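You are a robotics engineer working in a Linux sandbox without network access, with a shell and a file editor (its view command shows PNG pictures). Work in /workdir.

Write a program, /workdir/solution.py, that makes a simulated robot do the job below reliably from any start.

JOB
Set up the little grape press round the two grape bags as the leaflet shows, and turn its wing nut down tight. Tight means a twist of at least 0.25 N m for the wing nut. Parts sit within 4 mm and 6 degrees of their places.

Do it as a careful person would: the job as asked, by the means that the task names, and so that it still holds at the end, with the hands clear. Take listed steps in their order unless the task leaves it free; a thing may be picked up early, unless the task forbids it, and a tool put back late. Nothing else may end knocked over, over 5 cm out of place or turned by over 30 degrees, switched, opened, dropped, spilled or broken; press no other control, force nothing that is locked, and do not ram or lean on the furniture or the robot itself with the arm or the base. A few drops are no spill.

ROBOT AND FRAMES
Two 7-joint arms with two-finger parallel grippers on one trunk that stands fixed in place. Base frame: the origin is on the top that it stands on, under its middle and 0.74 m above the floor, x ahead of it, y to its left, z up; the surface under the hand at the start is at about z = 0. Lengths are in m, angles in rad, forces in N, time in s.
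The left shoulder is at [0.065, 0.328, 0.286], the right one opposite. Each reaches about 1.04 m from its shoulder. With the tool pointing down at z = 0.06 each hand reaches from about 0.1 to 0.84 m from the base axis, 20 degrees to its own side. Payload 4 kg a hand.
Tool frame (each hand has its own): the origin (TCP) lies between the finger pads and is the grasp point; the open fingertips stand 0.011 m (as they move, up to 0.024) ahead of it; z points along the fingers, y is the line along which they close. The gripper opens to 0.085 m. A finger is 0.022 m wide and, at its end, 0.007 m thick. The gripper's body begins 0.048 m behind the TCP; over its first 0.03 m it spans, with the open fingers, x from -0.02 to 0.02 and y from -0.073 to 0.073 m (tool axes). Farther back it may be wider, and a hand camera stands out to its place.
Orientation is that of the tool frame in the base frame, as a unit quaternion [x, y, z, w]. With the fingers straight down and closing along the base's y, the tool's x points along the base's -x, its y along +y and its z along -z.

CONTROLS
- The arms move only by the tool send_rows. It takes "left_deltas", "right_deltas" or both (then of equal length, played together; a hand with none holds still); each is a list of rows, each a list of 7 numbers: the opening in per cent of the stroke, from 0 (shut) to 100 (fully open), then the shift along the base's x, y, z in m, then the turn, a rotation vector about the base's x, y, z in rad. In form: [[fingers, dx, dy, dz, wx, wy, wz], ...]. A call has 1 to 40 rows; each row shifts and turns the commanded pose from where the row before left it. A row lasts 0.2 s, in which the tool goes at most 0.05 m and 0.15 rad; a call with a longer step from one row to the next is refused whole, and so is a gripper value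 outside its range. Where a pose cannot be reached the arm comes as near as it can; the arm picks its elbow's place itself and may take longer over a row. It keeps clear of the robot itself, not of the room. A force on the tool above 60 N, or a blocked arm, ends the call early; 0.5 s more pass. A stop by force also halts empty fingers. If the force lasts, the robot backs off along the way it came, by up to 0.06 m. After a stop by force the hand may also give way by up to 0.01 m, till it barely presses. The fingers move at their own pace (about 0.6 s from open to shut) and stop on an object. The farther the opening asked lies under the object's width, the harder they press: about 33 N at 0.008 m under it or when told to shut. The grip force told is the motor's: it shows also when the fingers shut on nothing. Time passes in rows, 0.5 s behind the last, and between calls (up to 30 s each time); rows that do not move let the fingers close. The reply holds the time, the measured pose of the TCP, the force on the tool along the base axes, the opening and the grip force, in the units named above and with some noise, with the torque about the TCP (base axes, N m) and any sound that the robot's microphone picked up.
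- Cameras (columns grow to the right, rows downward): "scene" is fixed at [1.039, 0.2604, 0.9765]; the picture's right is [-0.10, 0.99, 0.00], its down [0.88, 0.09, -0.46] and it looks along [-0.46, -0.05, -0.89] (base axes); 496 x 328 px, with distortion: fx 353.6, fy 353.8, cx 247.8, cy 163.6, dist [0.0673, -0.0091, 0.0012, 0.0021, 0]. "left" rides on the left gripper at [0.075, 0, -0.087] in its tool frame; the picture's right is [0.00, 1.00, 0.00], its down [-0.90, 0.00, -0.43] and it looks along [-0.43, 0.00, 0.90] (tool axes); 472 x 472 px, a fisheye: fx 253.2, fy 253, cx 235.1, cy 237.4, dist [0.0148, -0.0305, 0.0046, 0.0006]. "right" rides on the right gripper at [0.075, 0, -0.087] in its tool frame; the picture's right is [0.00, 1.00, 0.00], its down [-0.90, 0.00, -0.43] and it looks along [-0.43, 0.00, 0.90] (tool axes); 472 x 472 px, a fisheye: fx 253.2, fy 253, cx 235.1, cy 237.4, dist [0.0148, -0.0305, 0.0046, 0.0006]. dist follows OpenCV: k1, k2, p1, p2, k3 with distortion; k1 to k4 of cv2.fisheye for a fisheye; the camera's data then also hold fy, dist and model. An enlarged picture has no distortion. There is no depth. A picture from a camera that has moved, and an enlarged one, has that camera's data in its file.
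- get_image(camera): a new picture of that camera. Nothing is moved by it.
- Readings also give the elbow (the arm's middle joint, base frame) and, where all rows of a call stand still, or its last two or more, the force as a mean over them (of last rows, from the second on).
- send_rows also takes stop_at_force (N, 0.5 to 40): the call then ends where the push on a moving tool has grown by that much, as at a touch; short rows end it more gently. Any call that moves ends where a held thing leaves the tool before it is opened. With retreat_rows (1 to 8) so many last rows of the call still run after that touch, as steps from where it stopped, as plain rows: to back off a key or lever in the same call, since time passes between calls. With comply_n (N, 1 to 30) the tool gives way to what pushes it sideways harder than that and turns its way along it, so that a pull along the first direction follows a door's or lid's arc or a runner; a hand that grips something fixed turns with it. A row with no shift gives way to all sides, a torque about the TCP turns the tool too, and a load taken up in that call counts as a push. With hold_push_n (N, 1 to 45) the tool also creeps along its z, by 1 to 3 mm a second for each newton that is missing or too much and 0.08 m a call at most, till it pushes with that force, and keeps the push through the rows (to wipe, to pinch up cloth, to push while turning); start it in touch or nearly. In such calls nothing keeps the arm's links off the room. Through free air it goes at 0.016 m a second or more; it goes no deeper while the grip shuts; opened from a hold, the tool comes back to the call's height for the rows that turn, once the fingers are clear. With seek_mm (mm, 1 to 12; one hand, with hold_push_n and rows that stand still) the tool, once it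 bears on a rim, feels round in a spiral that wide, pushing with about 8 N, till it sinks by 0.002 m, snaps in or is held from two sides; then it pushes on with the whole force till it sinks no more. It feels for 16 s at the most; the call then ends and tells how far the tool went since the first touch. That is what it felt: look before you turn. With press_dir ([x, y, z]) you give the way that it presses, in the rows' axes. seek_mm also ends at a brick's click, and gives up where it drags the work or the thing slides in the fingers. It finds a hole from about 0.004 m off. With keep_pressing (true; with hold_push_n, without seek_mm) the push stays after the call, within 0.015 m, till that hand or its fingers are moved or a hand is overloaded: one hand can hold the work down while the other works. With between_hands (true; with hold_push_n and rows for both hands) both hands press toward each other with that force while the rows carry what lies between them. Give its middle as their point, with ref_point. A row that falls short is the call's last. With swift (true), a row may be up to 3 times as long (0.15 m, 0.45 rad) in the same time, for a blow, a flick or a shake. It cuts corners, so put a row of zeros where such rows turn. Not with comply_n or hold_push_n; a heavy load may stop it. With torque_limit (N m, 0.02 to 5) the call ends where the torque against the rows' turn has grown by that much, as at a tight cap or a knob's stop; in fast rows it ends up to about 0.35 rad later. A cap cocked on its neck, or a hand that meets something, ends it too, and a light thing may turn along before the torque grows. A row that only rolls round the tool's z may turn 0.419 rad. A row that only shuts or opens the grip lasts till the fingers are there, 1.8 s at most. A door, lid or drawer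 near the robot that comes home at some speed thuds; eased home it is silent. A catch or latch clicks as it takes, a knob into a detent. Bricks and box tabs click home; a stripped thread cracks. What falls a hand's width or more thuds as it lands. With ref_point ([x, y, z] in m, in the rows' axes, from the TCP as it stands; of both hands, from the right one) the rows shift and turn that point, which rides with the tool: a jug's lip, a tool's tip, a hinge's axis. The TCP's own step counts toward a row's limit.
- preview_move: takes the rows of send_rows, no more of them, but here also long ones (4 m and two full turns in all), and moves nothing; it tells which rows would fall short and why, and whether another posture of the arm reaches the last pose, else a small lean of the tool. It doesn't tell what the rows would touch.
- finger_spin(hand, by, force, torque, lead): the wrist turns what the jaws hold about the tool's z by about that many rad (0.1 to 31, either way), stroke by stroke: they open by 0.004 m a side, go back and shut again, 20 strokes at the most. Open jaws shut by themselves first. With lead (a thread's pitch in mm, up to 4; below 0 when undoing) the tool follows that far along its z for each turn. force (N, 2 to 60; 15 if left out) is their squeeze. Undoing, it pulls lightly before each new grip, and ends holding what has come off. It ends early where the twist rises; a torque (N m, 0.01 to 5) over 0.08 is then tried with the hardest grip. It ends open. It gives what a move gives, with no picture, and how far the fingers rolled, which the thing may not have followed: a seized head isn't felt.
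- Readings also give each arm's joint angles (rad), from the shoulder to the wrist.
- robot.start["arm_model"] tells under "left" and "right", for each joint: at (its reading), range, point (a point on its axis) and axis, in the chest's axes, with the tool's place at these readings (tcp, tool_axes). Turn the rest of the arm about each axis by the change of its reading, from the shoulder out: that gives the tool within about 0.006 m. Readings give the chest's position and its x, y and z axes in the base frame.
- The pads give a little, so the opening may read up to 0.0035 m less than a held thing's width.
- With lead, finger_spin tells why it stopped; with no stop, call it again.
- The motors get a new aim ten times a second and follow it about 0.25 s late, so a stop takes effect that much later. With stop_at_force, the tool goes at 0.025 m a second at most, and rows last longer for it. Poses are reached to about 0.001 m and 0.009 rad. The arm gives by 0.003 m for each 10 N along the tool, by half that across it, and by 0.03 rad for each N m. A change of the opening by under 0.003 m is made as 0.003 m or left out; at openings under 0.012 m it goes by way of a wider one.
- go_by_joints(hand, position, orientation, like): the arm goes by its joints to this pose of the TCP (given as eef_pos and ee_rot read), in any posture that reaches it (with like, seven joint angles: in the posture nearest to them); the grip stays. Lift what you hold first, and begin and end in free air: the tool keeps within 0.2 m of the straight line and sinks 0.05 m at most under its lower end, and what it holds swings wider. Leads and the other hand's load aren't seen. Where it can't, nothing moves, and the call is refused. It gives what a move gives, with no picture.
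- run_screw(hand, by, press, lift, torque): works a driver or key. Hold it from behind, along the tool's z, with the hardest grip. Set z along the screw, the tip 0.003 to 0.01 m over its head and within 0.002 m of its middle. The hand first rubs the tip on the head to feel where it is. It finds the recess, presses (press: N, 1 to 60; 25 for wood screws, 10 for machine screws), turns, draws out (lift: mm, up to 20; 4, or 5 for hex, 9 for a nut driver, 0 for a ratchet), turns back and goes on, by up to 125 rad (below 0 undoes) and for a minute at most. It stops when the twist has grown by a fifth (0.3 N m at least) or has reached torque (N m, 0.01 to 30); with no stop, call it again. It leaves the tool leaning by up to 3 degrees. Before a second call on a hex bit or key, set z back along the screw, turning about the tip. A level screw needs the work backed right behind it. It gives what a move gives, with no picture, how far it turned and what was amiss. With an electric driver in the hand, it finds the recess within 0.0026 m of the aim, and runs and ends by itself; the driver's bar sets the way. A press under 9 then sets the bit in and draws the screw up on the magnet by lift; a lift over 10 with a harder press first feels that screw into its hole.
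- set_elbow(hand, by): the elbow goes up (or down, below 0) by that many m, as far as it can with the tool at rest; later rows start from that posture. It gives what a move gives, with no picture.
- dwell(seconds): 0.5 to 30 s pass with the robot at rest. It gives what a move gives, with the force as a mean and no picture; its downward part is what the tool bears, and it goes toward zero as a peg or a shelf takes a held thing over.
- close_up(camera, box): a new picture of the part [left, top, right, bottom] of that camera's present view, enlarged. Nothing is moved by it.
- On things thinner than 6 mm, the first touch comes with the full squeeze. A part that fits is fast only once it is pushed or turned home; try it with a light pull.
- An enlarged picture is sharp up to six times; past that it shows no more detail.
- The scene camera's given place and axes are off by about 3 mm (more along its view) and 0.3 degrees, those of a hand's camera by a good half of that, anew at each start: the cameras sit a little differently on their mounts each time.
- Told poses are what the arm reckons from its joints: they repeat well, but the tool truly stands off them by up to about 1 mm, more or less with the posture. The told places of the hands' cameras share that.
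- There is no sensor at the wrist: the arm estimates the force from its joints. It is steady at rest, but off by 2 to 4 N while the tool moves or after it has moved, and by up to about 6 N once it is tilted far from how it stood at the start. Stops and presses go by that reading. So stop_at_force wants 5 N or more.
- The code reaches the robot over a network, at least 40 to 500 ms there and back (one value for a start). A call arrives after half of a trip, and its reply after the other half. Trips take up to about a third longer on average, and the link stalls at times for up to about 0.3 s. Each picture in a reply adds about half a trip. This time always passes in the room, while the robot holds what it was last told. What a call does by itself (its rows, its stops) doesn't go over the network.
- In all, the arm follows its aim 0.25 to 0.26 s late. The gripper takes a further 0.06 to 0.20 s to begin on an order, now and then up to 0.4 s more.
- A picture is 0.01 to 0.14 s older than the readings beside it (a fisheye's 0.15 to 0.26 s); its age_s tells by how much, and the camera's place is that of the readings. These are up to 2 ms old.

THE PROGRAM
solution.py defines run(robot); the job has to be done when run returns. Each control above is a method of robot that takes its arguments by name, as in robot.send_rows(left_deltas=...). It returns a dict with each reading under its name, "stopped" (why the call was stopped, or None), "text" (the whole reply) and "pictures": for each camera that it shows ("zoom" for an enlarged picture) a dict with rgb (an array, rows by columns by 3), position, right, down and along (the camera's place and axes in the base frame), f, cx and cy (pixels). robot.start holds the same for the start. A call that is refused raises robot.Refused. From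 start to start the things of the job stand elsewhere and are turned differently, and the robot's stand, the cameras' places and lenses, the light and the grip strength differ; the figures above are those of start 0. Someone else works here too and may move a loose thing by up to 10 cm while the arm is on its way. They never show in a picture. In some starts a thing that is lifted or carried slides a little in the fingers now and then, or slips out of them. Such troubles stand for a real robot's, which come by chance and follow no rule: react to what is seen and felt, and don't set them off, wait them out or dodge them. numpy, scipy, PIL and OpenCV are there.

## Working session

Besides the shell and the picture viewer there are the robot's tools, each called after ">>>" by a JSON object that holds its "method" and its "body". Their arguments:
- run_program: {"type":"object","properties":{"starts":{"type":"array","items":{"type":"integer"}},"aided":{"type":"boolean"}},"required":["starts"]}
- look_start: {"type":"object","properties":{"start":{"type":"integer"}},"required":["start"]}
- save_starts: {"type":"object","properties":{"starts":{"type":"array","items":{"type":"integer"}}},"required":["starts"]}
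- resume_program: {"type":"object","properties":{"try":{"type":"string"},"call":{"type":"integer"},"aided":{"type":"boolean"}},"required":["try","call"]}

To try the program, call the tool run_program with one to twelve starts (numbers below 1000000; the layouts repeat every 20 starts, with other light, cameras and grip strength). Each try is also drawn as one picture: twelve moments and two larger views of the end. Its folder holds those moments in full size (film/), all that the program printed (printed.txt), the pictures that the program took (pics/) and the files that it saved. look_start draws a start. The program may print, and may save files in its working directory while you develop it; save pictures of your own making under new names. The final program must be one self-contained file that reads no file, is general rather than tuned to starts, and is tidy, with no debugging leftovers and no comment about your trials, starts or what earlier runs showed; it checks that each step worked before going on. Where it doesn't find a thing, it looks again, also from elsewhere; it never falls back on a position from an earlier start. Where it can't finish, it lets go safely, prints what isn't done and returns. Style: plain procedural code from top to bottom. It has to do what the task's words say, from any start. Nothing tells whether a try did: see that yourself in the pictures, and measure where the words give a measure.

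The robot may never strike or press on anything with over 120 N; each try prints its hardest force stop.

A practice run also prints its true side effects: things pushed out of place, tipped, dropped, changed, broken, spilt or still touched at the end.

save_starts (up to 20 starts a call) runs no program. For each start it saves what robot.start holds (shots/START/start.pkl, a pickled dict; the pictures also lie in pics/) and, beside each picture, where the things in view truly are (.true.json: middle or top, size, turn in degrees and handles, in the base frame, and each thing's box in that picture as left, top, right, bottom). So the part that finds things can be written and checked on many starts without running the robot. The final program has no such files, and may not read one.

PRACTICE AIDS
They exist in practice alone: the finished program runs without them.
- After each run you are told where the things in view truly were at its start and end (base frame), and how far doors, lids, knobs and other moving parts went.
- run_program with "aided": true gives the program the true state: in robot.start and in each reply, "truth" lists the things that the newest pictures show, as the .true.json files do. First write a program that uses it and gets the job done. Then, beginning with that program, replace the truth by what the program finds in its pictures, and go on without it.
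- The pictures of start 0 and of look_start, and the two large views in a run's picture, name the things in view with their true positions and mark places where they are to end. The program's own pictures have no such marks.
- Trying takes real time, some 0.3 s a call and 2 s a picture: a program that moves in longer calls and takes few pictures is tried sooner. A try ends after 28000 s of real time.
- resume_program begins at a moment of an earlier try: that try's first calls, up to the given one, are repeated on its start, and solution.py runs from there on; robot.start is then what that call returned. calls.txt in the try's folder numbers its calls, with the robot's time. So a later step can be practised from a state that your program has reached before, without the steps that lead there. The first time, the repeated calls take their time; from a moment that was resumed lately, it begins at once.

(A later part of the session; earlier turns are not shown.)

```bash
cd /workdir && cat src/e_reach.py src/f_plan.py
```

```text
# ---------------------------------------------------------------- reach and room

SHOULDERS = {"left": np.array([0.06, 0.33, 0.2858]), "right": np.array([0.06, -0.33, 0.2858])}
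UPPER_ARM, FOREARM, HAND_LENGTH = 0.4207, 0.3144, 0.3095
DOWN = np.diag([1.0, -1.0, -1.0])
MARGINS = ((0.008, 0.0), (0.005, 0.4), (0.003, 1.2), (0.0015, 3.0))


def turns(angles, axis):
    return Rotation.from_rotvec(np.outer(angles, axis)).as_matrix()


def stances_of(hand, poses):
    """Tool poses as stances: the wrist's bearing, reach and height from the shoulder, two leans and a roll.

    The leans turn with the roll, so a load stays upright on the way from one stance to another."""
    poses = np.reshape(poses, (-1, 4, 4))
    wrist = poses[:, :3, 3] - HAND_LENGTH * poses[:, :3, 2] - SHOULDERS[hand]
    bearing = np.arctan2(wrist[:, 1], wrist[:, 0])
    R = turns(-bearing, UP) @ poses[:, :3, :3] @ DOWN
    lean = unit(np.cross(R[:, 2], UP)) * np.arccos(np.clip(R[:, 2, 2:], -1, 1))
    R = R @ Rotation.from_rotvec(-lean).as_matrix()
    return np.c_[bearing, np.hypot(wrist[:, 0], wrist[:, 1]), wrist[:, 2], lean[:, :2],
                 np.arctan2(R[:, 1, 0], R[:, 0, 0])]


def hand_turns(stances):
    lean = Rotation.from_rotvec(np.c_[stances[:, 3:5], np.zeros(len(stances))]).as_matrix()
    return turns(stances[:, 5], UP) @ lean @ DOWN


def poses_of(hand, stances):
    stances = np.atleast_2d(stances)
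    bearing, reach, height = stances[:, :3].T
    poses = np.tile(np.eye(4), (len(stances), 1, 1))
    poses[:, :3, :3] = turns(bearing, UP) @ hand_turns(stances)
    poses[:, :3, 3] = (SHOULDERS[hand] + np.c_[reach * np.cos(bearing), reach * np.sin(bearing), height]
                       + HAND_LENGTH * poses[:, :3, 2])
    return poses


def joints_of(stances):
    """Joint angles with the elbow up, each counted as a right-handed turn of the upright arm."""
    bearing, reach, height = stances[:, :3].T
    cosine = (reach ** 2 + height ** 2 - UPPER_ARM ** 2 - FOREARM ** 2) / (2 * UPPER_ARM * FOREARM)
    elbow = np.arccos(np.clip(cosine, -1, 1))
    shoulder = np.arctan2(reach, height) - np.arctan2(FOREARM * np.sin(elbow), UPPER_ARM + FOREARM * np.cos(elbow))
    M = turns(-shoulder - elbow, (0, 1, 0)) @ hand_turns(stances) * (-1, -1, 1)
    way = np.where(M[:, 0, 2] < 0, -1, 1)
    return np.c_[bearing, shoulder, 0 * bearing, elbow, np.arctan2(way * M[:, 1, 2], way * M[:, 0, 2]),
                 way * np.arccos(np.clip(M[:, 2, 2], -1, 1)), np.arctan2(way * M[:, 2, 1], -way * M[:, 2, 0])]


def strain(stances):
    """How near the arm comes to its limits: 0 when at ease, 1 at the limit, more out of reach."""
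    stances = np.atleast_2d(stances)
    bearing, _, _, elbow, twist, bend, roll = joints_of(stances).T
    roll = np.maximum(np.abs(roll), np.abs(stances[:, 5]))
    return np.clip([(np.abs(bearing) - 2.0) / 0.7, (0.7 - elbow) / 0.45, (elbow - 2.25) / 0.22,
                    (np.abs(twist) - 0.6) / 1.1, (np.abs(bend) - 1.8) / 0.18, (roll - 2.2) / 0.6], 0, None).max(0)


def raised(stances, heights):
    """The stances at those heights at least, drawn in where the arm could not reach them."""
    stances = np.atleast_2d(stances)
    options = np.repeat(stances[:, None], 60, 1)
    options[..., 2] = np.maximum(stances[:, 2], heights)[:, None]
    options[..., 1] -= 0.005 * np.arange(60)
    easy = strain(options.reshape(-1, 6)).reshape(-1, 60) <= np.maximum(1.0, strain(stances))[:, None]
    return options[np.arange(len(stances)), easy.argmax(1)]


def above(hand, T, by):
    stance = stances_of(hand, T)
    return poses_of(hand, raised(stance, stance[:, 2] + by))[0]


def arm_points(hand, stances):
    """For each stance, points on the underside of the upper arm and the forearm, outside of the shoulder's post."""
    bearing, shoulder = joints_of(stances)[:, :2].T
    elbow = UPPER_ARM * np.c_[np.sin(shoulder), np.cos(shoulder)]
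    line = np.concatenate([np.linspace(0.4 * elbow, elbow, 18, axis=1), np.linspace(elbow, stances[:, 1:3], 22, axis=1)], 1)
    points = np.concatenate([np.insert(np.maximum(line - (0, 0.05), (0.1, -1)), 1, y, 2) for y in (-0.045, 0, 0.045)], 1)
    return points @ turns(bearing, UP).transpose(0, 2, 1) + SHOULDERS[hand]


def from_posts(points):
    return np.linalg.norm(points[..., None, :2] - POSTS, axis=-1).min(-1)


def relief(things, centre, size, cell):
    """A map of the heights of things and of the robot's stand, out to size from the centre."""
    low, count = np.asarray(centre)[:2] - size, int(2 * size / cell)
    heights = np.zeros((count, count), np.float32)
    for shape, T in [(SHAPES[t["kind"]], t["pose"]) for t in things] + [(SHAPES["robot"], np.eye(4))]:
        points = apply(T, shape["points"])
        cells = np.rint((points[:, :2] - low) / cell).astype(int)
        inside = ((cells >= 0) & (cells < count)).all(1)
        np.maximum.at(heights, tuple(cells[inside].T), points[inside, 2])
        for piece in (p for p in shape["pieces"] if p["solid"]):
            cells = (apply(T, piece["corners"])[:, :2] - low) / cell
            a, b = (np.clip(np.ceil(c), 0, count).astype(int) for c in (cells.min(0), cells.max(0)))
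            grid = low + cell * np.moveaxis(np.mgrid[a[0]:b[0], a[1]:b[1]], 0, 2)
            normals = piece["normals"] @ T[:3, :3].T
            slope = np.where(np.abs(normals[:, 2]) < 1e-6, 1e-6, normals[:, 2])
            level = (piece["offsets"] + normals @ T[:3, 3] - grid @ normals[:, :2].T) / slope
            top, bottom = level[..., slope > 0].min(2), level[..., slope < 0].max(2)
            patch = heights[a[0]:b[0], a[1]:b[1]]
            np.maximum(patch, np.where(top >= bottom, top, 0), out=patch)
    return {"low": low, "cell": cell, 0: heights}


def heights_under(ground, points, margin):
    """The heights under the points of the relief, which is widened by the margin."""
    if margin not in ground:
        radius = margin / ground["cell"]
        x, y = np.mgrid[-int(radius):int(radius) + 1, -int(radius):int(radius) + 1]
        ground[margin] = cv2.dilate(ground[0], (np.hypot(x, y) <= radius).astype(np.uint8))
    cells = np.clip(np.rint((points[..., :2] - ground["low"]) / ground["cell"]).astype(int), 0, len(ground[0]) - 1)
    return ground[margin][cells[..., 0], cells[..., 1]]


def headroom(ground, points, margin):
    return (points[..., 2] - heights_under(ground, points, margin)).min(-1)


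def tightness(ground, points):
    """A cost for the room that the points have beside things; endless where they have none."""
    cost = np.inf
    for margin, price in MARGINS[::-1]:
        if headroom(ground, points, margin) < 0.002:
            break
        cost = price
    return cost


def whole_relief(things):
    return relief(things, (0.3, 0.1), 1.0, 0.004)


def riding(poses, points):
    return points @ poses[:, :3, :3].transpose(0, 2, 1) + poses[:, None, :3, 3]


def over_the_relief(hand, way, heights, body, ground):
    """The stances of a way, lifted on ramps till the body and the arm clear everything; None if they cannot."""
    tcp = poses_of(hand, way)[:, :3, 3]
    along = np.r_[0, np.cumsum(np.linalg.norm(np.diff(np.c_[tcp[:, :2], 0.05 * way[:, 5]], axis=0), axis=1))]
    for _ in range(8):
        heights = (heights - 2.5 * np.abs(along[:, None] - along)).max(1)
        stances = raised(way, heights)
        points = np.concatenate([riding(poses_of(hand, stances), body), arm_points(hand, stances)], 1)
        lack = np.maximum(0.02 - headroom(ground, points, 0.016), 0)
        if lack.max() < 0.005:
            return stances if strain(stances).max() <= max(1.15, *strain(way[[0, -1]])) else None
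        heights = stances[:, 2] + lack
        if heights.max() > 0.55:
            break
    return None


def carrying_risk(poses, load, ground, table):
    """A cost for a way: its length, weighted by how far and onto what the load would fall."""
    points = riding(poses, load)
    risk = (1 + 12 * points[..., 2].min(1) + 5 * (heights_under(ground, points, 0.016) > 0).any(1)
            + 40 * (~on_table(table, points)).mean(1))
    return risk[1:] @ np.linalg.norm(np.diff(points.mean(1), axis=0), axis=1)


def way_through(*stances):
    return np.concatenate([np.linspace(a, b, int(np.abs(b - a) @ ((a[1] + b[1]) / 2 + 0.05, 1, 0, 0.3, 0.3, 0.1) / 0.01) + 3)
                           for a, b in zip(stances, stances[1:])])


def find_route(hand, start, goal, fingers, load, ground, table):
    """A way from pose to pose in three legs: up, across and down. A load is carried low and over bare table.

    The way across is straight or bowed; where a post stands in it, the hand swings round close to its shoulder."""
    a, b = stances_of(hand, [start, goal])
    straight, radius = way_through(a, b), (a[1] + b[1]) / 2 + 0.05
    run = (b - a)[:2] * (radius, 1)
    bow = np.outer(np.sin(np.linspace(0, np.pi, len(straight))), np.r_[run[1] / radius, -run[0], 0, 0, 0, 0])
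    bowed = [straight + size * bow / (np.linalg.norm(run) + 0.1) for size in (0, 0.06, -0.06, 0.12, -0.12, 0.18, -0.18, 0.25, -0.25)]
    tucked = [way_through(a, *(np.array([s[0], reach, s[2], 0, 0, roll]) for s in (a, b)), b)
              for reach in (0.45, 0.3, 0.2, 0.17) for roll in sorted((0, 1.57, -1.57), key=lambda r: abs(r - a[5]) + abs(r - b[5]))]
    for ways, floor in itertools.product((bowed, tucked), np.arange(min(a[2], b[2]), 0.5, 0.06)):
        routes = []
        for way in map(np.copy, ways):
            if len(load):
                way[1:-1, 2] = min(a[2], b[2])
            way = over_the_relief(hand, way, np.maximum(way[:, 2], floor), np.r_[fingers, load], ground)
            if way is not None:
                up, down = (raised(np.tile(s, (8, 1)), np.linspace(s[2], top[2], 8)) for s, top in ((a, way[0]), (b, way[-1])))
                routes.append([poses_of(hand, leg) for leg in (up, way, down[::-1])])
                if not len(load):
                    return routes[0]
        if routes:
            return min(routes, key=lambda route: carrying_risk(route[1], load, ground, table))
    return None


# ---------------------------------------------------------------- where the parts go, and how to hold them

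STEPS = (("bag", [flat(0, y, FLOOR) for y in (0.03, -0.03)]),
         ("half", [flat(0, 0, FLOOR, yaw) for yaw in (0, np.pi)]),
         ("staple", [flat(x, 0, FLOOR + EYE[2] - PIN_LENGTH) for x in (EYE[0], -EYE[0])]),
         ("board", [flat(0, 0, FLOOR + 0.05, yaw) for yaw in (0, np.pi)]),
         ("block", [flat(x, 0, FLOOR + 0.08, np.pi / 2) for x in (0.029, -0.029)]),
         ("block", [flat(0, y, FLOOR + 0.102) for y in (0.029, -0.029)]),
         ("plate", [flat(0, 0, FLOOR + 0.124)]),
         ("nut", [flat(0, 0, THREAD_START)]))
LIKE_TURNS = {"bag": 2, "half": 1, "staple": 2, "board": 1, "block": 2, "plate": 18, "nut": 18}
# the turns by which a part that has fallen may have come to lie
TOPPLED = {"staple": [(0, np.pi / 2, 0), (np.pi / 2, 0, 0)], "bag": [(np.pi / 2, 0, 0)],
           "half": [(np.pi / 2, 0, 0), (-np.pi / 2, 0, 0)]}
RELEASE = 0.006


def expect(trouble):
    if trouble:
        raise RuntimeError(trouble)


def succeeds(world, tries, action, *arguments):
    """Tries an action so many times. Returns whether it went well."""
    for _ in range(tries):
        try:
            action(world, *arguments)
            return True
        except (RuntimeError, world["robot"].Refused) as trouble:
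            print("Trouble:", trouble)
            note("TROUBLE", str(trouble)[:200], world["busy"] and tool(world, world["busy"])[:3, 3])
    return False


def the_pan(world):
    pans = [thing for thing in world["things"] if thing["kind"] == "pan"]
    expect(not pans and "the pan is not found")
    return pans[0]


def middle_of(thing):
    return apply(thing["pose"], SHAPES[thing["kind"]]["middle"])


def distance(thing, other):
    return np.linalg.norm(middle_of(thing) - middle_of(other))


def pinches(kind, upright):
    """Where a part can be pinched: middle, bearing of the closing line, width and cost."""
    if kind == "half":
        slats = np.pi / 2 + 0.1537 * np.arange(-9, 10, 2)
        rim = [((0.0702 * np.cos(a), 0.0702 * np.sin(a), 0.092), a, 0.0105, 3 * abs(a - np.pi / 2)) for a in slats]
        ends = [((0.0691 * np.cos(a), 0.0691 * np.sin(a), z), a, 0.0082, 2) for a in slats[[0, -1]] for z in (0.038, 0.046)]
        return rim[2:-2] if upright else rim + ends
    if kind == "plate":
        return [((0, 0, 0.016), a, 0.036, 0) for a in np.radians(np.arange(0, 180, 15))]
    if kind == "staple":
        across = [((x, 0, z), np.pi / 2, 0.034, cost) for x, z, cost in ((0, 0.047, 0), (0.006, 0.038, 6), (-0.006, 0.038, 6))]
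        return across + ([] if upright else [((0, y, 0.053), 0, 0.0098, 4) for y in (0.008, -0.008)])
    y, z, width, offsets = {"bag": (0, 0.029, 0.0416, (0, 0.012, 0.019, 0.025)), "nut": (0, 0.016, 0.034, (0,)),
                            "board": (0.029, 0.021, 0.02, (0, 0.012, 0.016, 0.02, 0.024)),
                            "block": (0, 0.011, 0.022, (0, 0.012, 0.018, 0.023, 0.028))}[kind]
    return [((x, y, z), np.pi / 2, width, (x / 0.025) ** 2) for x in {*offsets, *np.negative(offsets)}]


@functools.lru_cache(maxsize=None)
def grips_of(kind, upright):
    """Tool poses in the part's frame, with their widths and costs."""
    grips = []
    for (middle, bearing, width, cost), flip, tilt, depth in itertools.product(
            pinches(kind, upright), (0, np.pi), np.radians(np.arange(-150, 151, 6)), (0.01, 0.007, 0.004, 0.001)):
        R = turn((0, 0, bearing + flip + np.pi / 2)) @ turn((0, tilt, 0)) @ DOWN
        tcp = middle + (depth - linkage(width)[1]) * R[:, 2]
        grips.append((pose(tcp, R), width, cost + (0.01 - depth) ** 2 / 0.007 ** 2))
    return tuple(map(np.array, zip(*grips)))


def is_upright(thing):
    return bool(thing["pose"][2, 2] > 0.7)


def alike(kind, T):
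    """All poses in which the part fills the same place."""
    return [T @ flat(0, 0, 0, 2 * np.pi * k / LIKE_TURNS[kind]) for k in range(LIKE_TURNS[kind])]


def effort(world, hand, poses, most_lean=1.05):
    """A cost for tool poses: for strain, for lean, and for being like one at which the hand has failed."""
    stances = stances_of(hand, poses)
    lean, load = np.hypot(stances[:, 3], stances[:, 4]), strain(stances)
    failures = sum((np.linalg.norm(poses[:, :3, 3] - T[:3, 3], axis=1) < 0.05)
                   & (np.einsum("nij,ij->n", poses[:, :3, :3], T[:3, :3]) > 2.85) for T in world["failures"][hand])
    return np.where((load <= 1) & (lean <= most_lean), 3 * load ** 2 + 2 * lean ** 2 + 3 * failures, np.inf)


def fingers_at(T, held_width, width):
    """Points of the gripper opened to a width, its tips as far forward as they are on the held thing."""
    return apply(T, skin(gripper(width)) + (linkage(held_width)[1] - linkage(width)[1]) * UP)


def arm_has_room(hand, poses, ground, posts):
    """Whether the arm and the wrist clear everything, and the hand's body the robot's own posts."""
    body = skin(gripper(STROKE))
    arm = np.concatenate([riding(poses, body[body[:, 2] < -0.17]), arm_points(hand, stances_of(hand, poses))], 1)
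    return min(headroom(ground, arm, 0.024).min(), headroom(posts, riding(poses, body[body[:, 2] < -0.06]), 0.024).min()) > 0.015


def plan_move(world, thing, targets, most_lean=1.05, skew=0.0):
    """The best hand, grip and target, out of (pose, cost) pairs, to carry a thing there; None if there is none.

    With a skew the hand takes the thing leaning across its closing line, and the thing rolls square in the grip."""
    grips, widths, costs = grips_of(thing["kind"], is_upright(thing))
    others = [t for t in world["things"] if t is not thing]
    takes = grips @ twisted(np.eye(4), np.array([0, 0, 0, skew, 0, 0]), 0.015 * UP)
    picks = thing["pose"] @ takes
    whole, posts = whole_relief(others), whole_relief([])
    with_it, without = (relief(some, thing["pose"][:3, 3], 0.3, 0.001) for some in (others + [thing], others))
    there = relief(others, targets[0][0][:3, 3], 0.3, 0.001)

    @functools.lru_cache(maxsize=None)
    def at_pick(i):
        shut = tightness(without, fingers_at(picks[i], widths[i], widths[i]))
        return min((max(shut, tightness(with_it, fingers_at(picks[i], widths[i], widths[i] + play))), widths[i] + play)
                   for play in (0.02, 0.012, 0.03, 0.007))

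    @functools.lru_cache(maxsize=None)
    def at_target(k, i):
        T = targets[k][0] @ grips[i]
        return tightness(there, np.concatenate([fingers_at(T, widths[i], widths[i] + play) for play in (0, RELEASE)]))

    options, best = [], None
    for hand in HANDS:
        so_far = costs + effort(world, hand, picks) + 20 * abs(skew)
        some = np.flatnonzero(np.isfinite(so_far))
        for k, (target, price) in enumerate(targets if len(some) else ()):
            total = so_far[some] + price + effort(world, hand, target @ grips[some], most_lean)
            options += [(c, hand, k, i) for c, i in zip(total, some) if np.isfinite(c)]
    for cost, hand, k, i in sorted(options):
        limit = best["cost"] if best else np.inf
        if cost >= limit:
            break
        if cost + at_pick(i)[0] < limit and cost + at_pick(i)[0] + at_target(k, i) < limit and arm_has_room(
                hand, np.array([picks[i], targets[k][0] @ grips[i]]), whole, posts):
            best = {"cost": cost + at_pick(i)[0] + at_target(k, i), "hand": hand, "thing": thing, "take": takes[i],
                    "grip": grips[i], "width": widths[i], "opening": at_pick(i)[1], "choice": k}
    return best


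def cheapest(plans):
    return min(filter(None, plans), key=lambda plan: plan["cost"], default=None)


def free_spots(world, thing):
    """Places on the table with room for a part and for the fingers round it, the handiest first."""
    ground = whole_relief([t for t in world["things"] if t is not thing])
    grid = ground_grid(ground["low"], ground["cell"], ground[0].shape)
    bare = cv2.morphologyEx(on_table(world["bare"], grid).astype(np.uint8), cv2.MORPH_CLOSE, np.ones((5, 5)))
    room = cv2.distanceTransform(bare * (ground[0] == 0), cv2.DIST_L2, 5) * ground["cell"] - SHAPES[thing["kind"]]["radius"]
    awkward = np.min([np.abs(np.linalg.norm(grid[..., :2] - at[:2], axis=2) - 0.45) for at in SHOULDERS.values()], 0)
    awkward += 4 * np.maximum(0.28 - from_posts(grid), 0)
    far = np.linalg.norm(grid - the_pan(world)["pose"][:3, 3], axis=2)
    merit, spots = np.where(room > 0.01, np.minimum(room, 0.05) - awkward / 5 - far / 20, -np.inf), []
    while len(spots) < 4 and np.isfinite(merit.max()):
        spots.append(grid[np.unravel_index(merit.argmax(), merit.shape)])
        merit[np.linalg.norm(grid - spots[-1], axis=2) < 0.1] = -np.inf
    return spots


def toppled(kind):
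    """The poses in which a part lies on the table when it is not upright, but for their place and bearing."""
    lying = [pose(R=turn(vec)) for vec in TOPPLED.get(kind, ())]
    return [shifted(T, -apply(T, SHAPES[kind]["corners"])[:, 2].min() * UP) for T in lying]


def rests_at(kind, spot):
    """Poses in which a part is put down with its middle over a spot, turned every way; a staple has to lie."""
    rests = [toppled(kind)[0] @ T for T in alike(kind, np.eye(4))] if kind == "staple" else [np.eye(4)]
    return [flat(*spot, yaw) @ shifted(rest, -apply(rest, SHAPES[kind]["middle"]) * (1, 1, 0))
            for rest in rests for yaw in np.radians(np.arange(0, 360, 30))]


def plan_stop(world, thing, stops):
    """The best move of a thing to one of the stops on the table, which are (pose, cost) pairs."""
    for skews in ((0,), (0.17, -0.17), (0.3, -0.3)) if stops else ():
        plan = cheapest(plan_move(world, thing, stops, skew=skew) for skew in skews)
        if plan:
            return dict(plan, stop=stops[plan["choice"]][0])
    return None


def plan_removal(world, things):
    """The move of the first of the things that can be taken to a free spot, well away from where it is."""
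    for thing in things:
        spots = sorted(free_spots(world, thing), key=lambda spot: np.linalg.norm(spot - middle_of(thing)) < 0.15)
        for spot in spots[:2]:
            plan = plan_stop(world, thing, [(T, 0) for T in rests_at(thing["kind"], spot)])
            if plan:
                return plan
    return None


def plan_part(world, loose, targets):
    """The next move that brings one of the loose parts of a kind to a target.

    It goes there at once, or by way of the table, or a neighbour that is in the fingers' way goes first."""
    kind = loose[0]["kind"]
    most_lean = 0.01 if kind == "nut" else 1.05
    plan = cheapest(plan_move(world, thing, targets, most_lean) for thing in loose if is_upright(thing) or kind == "staple")
    for thing in loose:
        rest = dict(world, things=[t for t in world["things"] if t is not thing])
        for spot in () if plan else free_spots(world, thing):
            onward = [(T, plan_move(rest, dict(thing, pose=T), targets, most_lean)) for T in rests_at(kind, spot)]
            plan = plan_stop(world, thing, [(T, move["cost"]) for T, move in onward if move])
            if plan:
                break
    near = [t for t in world["things"] if t["kind"] in LIKE_TURNS and t["kind"] != "staple" and "step" not in t
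            and 0 < distance(t, loose[0]) < 0.07 + SHAPES[kind]["radius"] + SHAPES[t["kind"]]["radius"] / 2]
    return plan or plan_removal(world, sorted(near, key=lambda t: distance(t, loose[0])))
```

```bash
cd /workdir && cat src/g_move.py src/h_look.py
```

```text
# ---------------------------------------------------------------- moving the arms

JOINT_SIGNS = {"left": np.array([-1, 1, 1, 1, 1, 1, 1]), "right": np.array([1, 1, -1, 1, -1, 1, -1])}
PARKED = {"left": np.array([1.3, 0.32, 0.42, 0, 0, 0]), "right": np.array([-1.3, 0.32, 0.42, 0, 0, 0])}


def tool(world, hand):
    reading = world["reading"]
    return pose(reading[hand + "_eef_pos"], Rotation.from_quat(reading[hand + "_ee_rot"]).as_matrix())


def jaw_width(world, hand):
    return world["reading"][hand + "_gripper_width"]


def holds(world, hand):
    return world["opening"][hand] == 0 and jaw_width(world, hand) > 0.004


def play(world, hand, steps, **options):
    """Plays steps of six numbers at the hand's present opening. Returns why they were stopped, or None."""
    rows = [[100 * world["opening"][hand] / STROKE, *map(float, step)] for step in steps]
    for first in range(0, len(rows), 40):
        world["reading"] = world["robot"].send_rows(**{hand + "_deltas": rows[first:first + 40]}, **options)
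        if world["reading"]["stopped"]:
            return world["reading"]["stopped"]
    return None


def set_jaws(world, hand, width):
    world["opening"][hand] = float(np.clip(width, 0, STROKE))
    play(world, hand, np.zeros((3, 6)))


def steps_between(A, B):
    return np.c_[B[:, :3, 3] - A[:, :3, 3], rotvec(B[:, :3, :3] @ A[:, :3, :3].transpose(0, 2, 1))]


def steps_along(poses, stride, eased=True):
    """Steps through the poses, none longer than the stride."""
    poses = np.array(poses)
    steps = steps_between(poses[:-1], poses[1:])
    lengths = np.maximum(np.linalg.norm(steps[:, :3], axis=1), np.linalg.norm(steps[:, 3:], axis=1) / 3)
    marks = np.r_[0, np.cumsum(lengths + 1e-9)]
    if marks[-1] < 1e-5:
        return np.zeros((0, 6))
    share = np.linspace(0, 1, int((1.5 if eased else 1) * marks[-1] / stride) + 2)
    at = np.minimum(marks[-1] * (share * share * (3 - 2 * share) if eased else share), marks[-1])
    path = np.tile(np.eye(4), (len(at), 1, 1))
    path[:, :3, :3] = Slerp(marks, Rotation.from_matrix(poses[:, :3, :3]))(at).as_matrix()
    path[:, :3, 3] = np.c_[tuple(np.interp(at, marks, poses[:, k, 3]) for k in range(3))]
    return steps_between(path[:-1], path[1:])


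def glide(world, hand, *goals, stride=0.012):
    """Straight moves through free air."""
    poses = [tool(world, hand), *goals]
    return play(world, hand, np.concatenate([steps_along(leg, stride) for leg in zip(poses, poses[1:])]
                                            + [np.zeros((1, 6))]))


def feel(world, hand, goals, force):
    """A slow move through the goals that ends at a touch."""
    return play(world, hand, steps_along([tool(world, hand), *goals], 0.004, False), stop_at_force=force)


def go_by_joints(world, hand, stance):
    T = poses_of(hand, stance)[0]
    world["reading"] = world["robot"].go_by_joints(
        hand=hand, position=T[:3, 3].tolist(), orientation=Rotation.from_matrix(T[:3, :3]).as_quat().tolist(),
        like=(joints_of(stance[None])[0] * JOINT_SIGNS[hand]).tolist())


def standing(world):
    """The things that are not in a hand."""
    return [thing for thing in world["things"] if thing is not world["load"]]


def travel(world, hand, goal):
    """Takes the tool over everything to the goal, once the other hand is out of the way."""
    other = HANDS[hand == "left"]
    if world["busy"] == other:
        park(world, other)
    world["busy"] = hand
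    fingers, load = skin(gripper(max(jaw_width(world, hand), world["opening"][hand])))[::3], np.zeros((0, 3))
    if world["load"]:
        load = apply(world["load"]["held"], skin(SHAPES[world["load"]["kind"]])[::3])
    route = find_route(hand, tool(world, hand), goal, fingers, load, whole_relief(standing(world)),
                       table_top(world["bare"]))
    expect(route is None and "no free way for the %s hand" % hand)
    stride = 0.03 if world["load"] else 0.048
    expect(play(world, hand, np.concatenate([steps_along(leg, stride) for leg in route] + [np.zeros((1, 6))])))
    note("joints", hand, np.array(world["reading"][hand + "_joint angles"]) * JOINT_SIGNS[hand] - joints_of(stances_of(hand, goal))[0])
    stance = stances_of(hand, goal)[0]
    if stance[2] > 0.41 and not world["load"] and abs(world["reading"][hand + "_joint angles"][2]) > 0.6:
        go_by_joints(world, hand, stance)
    short, angle = gap(tool(world, hand), goal)
    if short > 0.01 or angle > 0.06:
        glide(world, hand, above(hand, tool(world, hand), 0.04))
        raise RuntimeError("the %s hand fell short of its goal" % hand)


def park(world, hand):
    """Takes the hand up and out to the side; an elbow that has wandered sideways comes back up there."""
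    travel(world, hand, poses_of(hand, PARKED[hand])[0])


def unfold(world):
    """Lifts both hands and brings the arms into the elbow-up posture, out at the sides."""
    for hand in HANDS:
        glide(world, hand, above(hand, tool(world, hand), 0.41 - tool(world, hand)[2, 3]), stride=0.04)
    for hand in HANDS:
        go_by_joints(world, hand, PARKED[hand])
    world["busy"] = None


# ---------------------------------------------------------------- looking

CAMERA = pose((0.075, 0, -0.087), np.array([[0, 1, 0], [-0.903, 0, -0.43], [-0.43, 0, 0.903]]).T)
COUNTS = {"pan": 1, "holder": 1, "bag": 2, "half": 2, "staple": 2, "board": 2, "block": 4, "plate": 1, "nut": 1}
UPRIGHT = {kind: [flat(0, 0, 0.004 * (kind == "staple"))] for kind in COUNTS}
# hand, bearing, reach and roll of the views from which the table is searched
OVERVIEWS = ((("left", 1.1, 0.3, 0), ("left", 0.9, 0.52, 0), ("left", 0.2, 0.56, 0), ("left", -0.5, 0.52, 0),
              ("left", -0.6, 0.3, 0), ("right", -0.5, 0.45, 0), ("right", 0.5, 0.52, 0), ("right", 0.9, 0.3, 0)),
             (("right", 0.2, 0.3, 1.5), ("right", 1.0, 0.5, -1.5), ("right", -0.6, 0.3, -1.5), ("left", -0.9, 0.42, 1.5),
              ("left", -0.2, 0.4, -1.5), ("left", 0.5, 0.4, 1.5), ("left", 1.2, 0.42, -1.5)))


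def solids(things, growth=0.0):
    return [(SHAPES[thing["kind"]], thing["pose"], growth) for thing in things]


def the_press(world):
    """The pan and the parts that are in their places."""
    return [thing for thing in world["things"] if thing["kind"] == "pan" or "step" in thing]


def lose(thing, how):
    """Notes that a thing has to be searched for, and breaks off what was being done."""
    thing["lost"] = True
    raise RuntimeError("the %s %s" % (thing["kind"], how))


def look(world, camera, points=None):
    """A picture; with points, the part of it round them, enlarged."""
    robot = world["robot"]
    if points is None:
        picture = robot.get_image(camera=camera)["pictures"][camera]
    else:
        lens = dict(robot.start["pictures"][camera], pose=tool(world, camera) @ CAMERA @ world["mounts"][camera])
        pixels, limit = project(lens, points), np.array(lens["rgb"].shape[1::-1])
        half = np.clip(np.ptp(pixels, axis=0).max() / 2 + 12, 40, 170)
        centre = np.clip((pixels.min(0) + pixels.max(0)) / 2, half + 30, limit - half - 30)
        picture = robot.close_up(camera=camera, box=[int(v) for v in (*centre - half, *centre + half)])["pictures"]["zoom"]
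    axes = Rotation.from_matrix(np.stack([picture["right"], picture["down"], picture["along"]], 1)).as_matrix()
    view = dict(picture, camera=camera, told=pose(picture["position"], axes), blockers=[(SHAPES["robot"], np.eye(4), 0)])
    view["pose"] = view["told"] @ world["mounts"].get(camera, np.eye(4))
    if camera in HANDS:
        view["blockers"].append((gripper(jaw_width(world, camera)), tool(world, camera), 0.0015))
    return view


def outline_of(thing):
    return apply(thing["pose"], SHAPES[thing["kind"]]["corners"])


def refit(world, views, thing, spans, starts=None, **options):
    """Fits a thing to the views, with the others in the way, from its pose or from the best of several starts."""
    near = [t for t in world["things"] if t is not thing and distance(t, thing) < 0.35]
    return max((fit(views, SHAPES[thing["kind"]], T, spans, solids(near, 0.0005), **options) for T in starts or [thing["pose"]]),
               key=lambda result: result[1] * min(result[2], 40))


def choose(found, counts):
    """The likeliest things, so many of each kind; what several views agree on counts more."""
    def agree(a, b):
        turned = abs(wrap(yaw_of(a["pose"]) - yaw_of(b["pose"]), 2 * np.pi / LIKE_TURNS.get(a["kind"], 1)))
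        return a["kind"] == b["kind"] and distance(a, b) < 0.02 and turned < 0.25

    def clash(a, b):
        return {a["kind"], b["kind"]} != {"staple", "holder"} and distance(a, b) < (
            0.1 if "pan" in (a["kind"], b["kind"]) else 0.03)

    chosen = []
    for thing in sorted(found, key=lambda a: -a["score"] - 0.05 * min(3, sum(agree(a, b) for b in found))):
        if (thing["score"] > (0.4 if thing["lost"] else 0.55) and sum(t["kind"] == thing["kind"] for t in chosen) < counts[thing["kind"]]
                and not any(clash(thing, t) for t in chosen)):
            chosen.append(thing)
    return chosen


def missing(world):
    """How many things of each kind are not known."""
    counts = {kind: count - sum(t["kind"] == kind for t in world["things"]) for kind, count in COUNTS.items()}
    return {kind: count for kind, count in counts.items() if count > 0}


def survey(world):
    """Looks over the whole table from above for the things that are not known."""
    counts, views, found = missing(world), [], []
    wanted = {kind: UPRIGHT[kind] + toppled(kind) * (kind in world["fallen"]) for kind in counts}
    colours = {"print", *(LOOKS[kind][0] for kind in counts)}
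    alike_in_colour = [t for t in world["things"] if colours & {piece["colour"] for piece in SHAPES[t["kind"]]["pieces"]}]
    for overviews in OVERVIEWS:
        for hand, bearing, reach, roll in overviews:
            travel(world, hand, poses_of(hand, np.array([bearing, reach, 0.42, 0, 0, roll]))[0])
            views.append(look(world, hand))
            world["bare"] |= table_seen(views[-1])
            found += [dict(thing, view=views[-1], lost=thing["kind"] in world["fallen"]) for thing in
                      find_things(views[-1], wanted, tool(world, hand)[:3, 3], 0.45, 0.0025, solids(alike_in_colour, 0.004))]
        if sum(thing["score"] > 0.68 for thing in choose(found, counts)) == sum(counts.values()):
            break
    world["things"] += choose(found, {kind: count + 2 * (kind in world["fallen"]) for kind, count in counts.items()})
    if not any(thing["kind"] == "leaflet" for thing in world["things"]):
        world["things"].append(find_leaflet(views, world["bare"]))


def sharpen(world):
    """Fits each newly found thing to the view that it was found in."""
    for thing in world["things"]:
        view = thing.pop("view", None)
        if view and thing["kind"] != "pan":
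            view["pose"] = view["told"] @ world["mounts"][view["camera"]]
            T, share, _ = refit(world, [view], thing, freedom((0.008, 0.008, 0), (0, 0, 9)))
            if share > 0.5:
                thing["pose"] = T


def calibrate(world, hand):
    """Finds how a hand's camera truly sits, and where the pan is, from three views of the pan."""
    pan, shape, views = the_pan(world), SHAPES["pan"], []
    for roll in (-1.9, 0, 1.9):
        hover_over(world, hand, pan["pose"][:3, 3], roll)
        views.append(look(world, hand, apply(pan["pose"], np.c_[circle(0.125), np.full(24, 0.05)])))
    spans = freedom((0.008, 0.008, 0.005), (0.3, 0.3, 6))
    for yaws in ((0,), np.radians(np.arange(0, 360, 10))):
        rough = refit(world, views[1:2], pan, spans, [pan["pose"] @ flat(0, 0, 0, yaw) for yaw in yaws])[0]
        starts = [flat(*rough[:2, 3] + by, z, yaw_of(rough)) for by in circle(0.003, 3) for z in np.linspace(-0.015, 0.015, 7)]
        fits = [refit(world, [view], pan, spans, starts) for view in views]
        if np.mean([share for _, share, _ in fits]) > 0.8:
            break
    expect(min(share for _, share, _ in fits) < 0.6 and "the pan is not seen clearly")
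    note("calibrate", hand, [(round(f[1], 2), f[2]) for f in fits])
    first = flat(*fits[1][0][:2, 3], 0, yaw_of(fits[1][0]))
    normal = np.diag(np.repeat([0.003, 0.003, 0.1, 0.0004, 0.0004, 0.0004], 3) ** -2.0)
    right = np.zeros(18)
    for n, (view, (T, _, _)) in enumerate(zip(views, fits)):
        profile = edge_profiles(view, shape, T, 0.002)
        rest, weight = pull(profile, np.zeros(len(profile["index"])), 1.5)
        rest += ((profile["points"] - apply(first, shape["points"][profile["index"]])) * profile["slope"]).sum(1)
        own, axes = -twist_slope(profile, view["pose"][:3, 3]), view["pose"][:3, :3]
        slope = np.c_[own[:, :3] @ axes, own[:, 3:] @ axes, twist_slope(profile, first[:3, 3])[:, [0, 1, 5]],
                      np.kron(np.eye(3)[n], own[:, :3])]
        normal += slope.T @ (weight[:, None] * slope) / 4
        right += slope.T @ (weight * rest) / 4
    x = np.linalg.solve(normal, right)
    world["mounts"][hand] = world["mounts"][hand] @ pose(x[:3], turn(x[3:6]))
    pan["pose"] = twisted(first, np.array([x[6], x[7], 0, 0, 0, x[8]]), first[:3, 3])
    note("  mount", x[:3] * 1000, np.degrees(x[3:6]), "pan", pan["pose"][:2, 3], np.degrees(yaw_of(pan["pose"])), x[9:] * 1000)


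def locate(world, hand, thing):
    """Brings a loose thing's pose up to date from the hand's camera. Returns whether it was seen."""
    view = look(world, hand)
    others = [t for t in world["things"] if t is not thing]
    guesses = [thing["pose"]]
    if thing.get("astray"):
        spans = freedom((0.004, 0.004, 0.003), (3, 3, 5))
    else:
        spans = freedom((0.006, 0.006, 0), (0, 0, 8))
        guesses += [t["pose"] for t in find_things(view, {thing["kind"]: UPRIGHT[thing["kind"]]}, middle_of(thing), 0.22,
                                                   0.002, solids([t for t in others if t["kind"] != "holder"]))
                    if t["score"] > 0.6]
    fits = [fit([view], SHAPES[thing["kind"]], T, spans, solids(others, 0.0005)) for T in guesses]
    best = max(range(len(fits)), key=lambda k: fits[k][1] * (fits[k][2] > 20) + 0.05 * (k == 0))
    note("locate", thing["kind"], [(round(f[1], 2), f[2], np.round(1000 * gap(f[0], thing["pose"])[0], 1)) for f in fits])
    if fits[best][1] < 0.6:
        return False
    thing["pose"] = min(alike(thing["kind"], fits[best][0]), key=lambda T: gap(T, thing["pose"])[1])
    return True


def hover_over(world, hand, point, roll):
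    """Takes the hand to where its camera looks down on a point, clear of the robot's posts and of all things."""
    spots = np.concatenate([circle(radius, 24, point[:2]) for radius in np.arange(0, 0.3, 0.015)])
    point = np.r_[spots[np.argmax((from_posts(spots) > 0.2) & (spots[:, 0] > min(0.06, point[0] - 1e-6)))], 0]
    bearing, reach = stances_of(hand, pose(point, DOWN))[0, :2]
    stance = np.array([bearing, min(reach, 0.65), 0.3, 0, 0, roll])
    poses = poses_of(hand, raised(np.tile(stance, (5, 1)), np.linspace(0.3, 0.46, 5)))
    room = headroom(whole_relief(world["things"]), riding(poses, skin(gripper(STROKE))[::3]), 0.024)
    travel(world, hand, poses[np.argmax(np.minimum(room, 0.02))])


def look_for(world, hand, thing):
    """Looks from higher up, and from several sides, for a thing that is not where it was."""
    for roll in () if thing.get("astray") else (0, 1.8, -1.8):
        hover_over(world, hand, middle_of(thing), roll)
        if locate(world, hand, thing):
            return
    lose(thing, "is not where it was")


def sight_load(world, hand, views):
    """Finds how the load sits between the fingers. Returns whether it is seen there."""
    load, T = world["load"], tool(world, hand)
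    expect(not holds(world, hand) and "the %s has left the fingers" % load["kind"])
    shape, before, pads = SHAPES[load["kind"]], T @ load["held"], apply(T, 0.015 * UP)
    spans = freedom((0.006, 0.0015, 0.006), (2.5, 8, 2.5), T[:3, :3])
    slides = list(itertools.product((0, -0.01, 0.01), (0,), (0, 0.01), (0,), (0, -0.25, 0.25, -0.5, 0.5), (0,)))
    for some in (slides[:1], slides):
        starts = [twisted(before, (np.reshape(slide, (2, 3)) @ T[:3, :3].T).ravel(), pads) for slide in some]
        found, share, count = max((fit(views, shape, start, spans, about=pads) for start in starts),
                                  key=lambda result: result[1] * min(result[2], 100))
        if share > 0.75:
            break
    # One picture tells depth poorly, so a load that has not slid is kept as far from the camera as it was.
    sight = T[:3, :3] @ turn((0, -0.63, 0))
    across, _, depth = (apply(found @ inv(before), pads) - pads) @ sight
    if abs(across) < 0.0012 and abs(depth) < 0.0035:
        found = fit(views, shape, shifted(found, -depth * sight[:, 2]),
                    freedom((0.0015, 0.0015, 0.0004), (2.5, 3, 2.5), sight), about=pads, search=False)[0]
    change = inv(T) @ found @ inv(load["held"])
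    note("load", load["kind"], round(share, 2), count, len(some), np.array([across, depth]) * 1000, (apply(change, (0, 0, 0.015)) - (0, 0, 0.015)) * 1000, np.degrees(rotvec(change[:3, :3])), "w", jaw_width(world, hand))
    if share > 0.5:
        load["pose"], load["held"] = found, inv(T) @ found
    return share > 0.5


def joined(things, frame):
    """One model of several things, in the given frame."""
    pieces = []
    for thing in things:
        T = inv(frame) @ thing["pose"]
        for piece in SHAPES[thing["kind"]]["pieces"]:
            lines, normals = piece["lines"] @ T[:3, :3].T, piece["normals"] @ T[:3, :3].T
            lines[:, :2] += T[:3, 3]
            pieces.append(dict(piece, lines=lines, normals=normals, offsets=piece["offsets"] + normals @ T[:3, 3],
                               corners=apply(T, piece["corners"]), middle=apply(T, piece["middle"])))
    return model(pieces)


def move_press(world, T):
    """Notes a new pose of the pan, and of all that stands in it."""
    change = T @ inv(the_pan(world)["pose"])
    for thing in the_press(world):
        thing["pose"] = change @ thing["pose"]


def sight_press(world, views):
    """Brings the pose of the press up to date, as this camera sees it."""
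    before = the_pan(world)["pose"]
    marks = [thing for thing in the_press(world) if thing["kind"] in ("pan", "half")]
    others = [t for t in world["things"] if not any(t is mark for mark in marks)]
    T, share, count = fit(views, joined(marks, before), before, freedom((0.003, 0.003, 0), (0, 0, 1.5)),
                          solids(others, 0.001))
    note("press", round(share, 2), count, (T[:3, 3] - before[:3, 3]) * 1000, T[2, 3] * 1000, np.degrees(wrap(yaw_of(T) - yaw_of(before))))
    if share < 0.5:
        lose(the_pan(world), "is not where it was")
    move_press(world, T)
```

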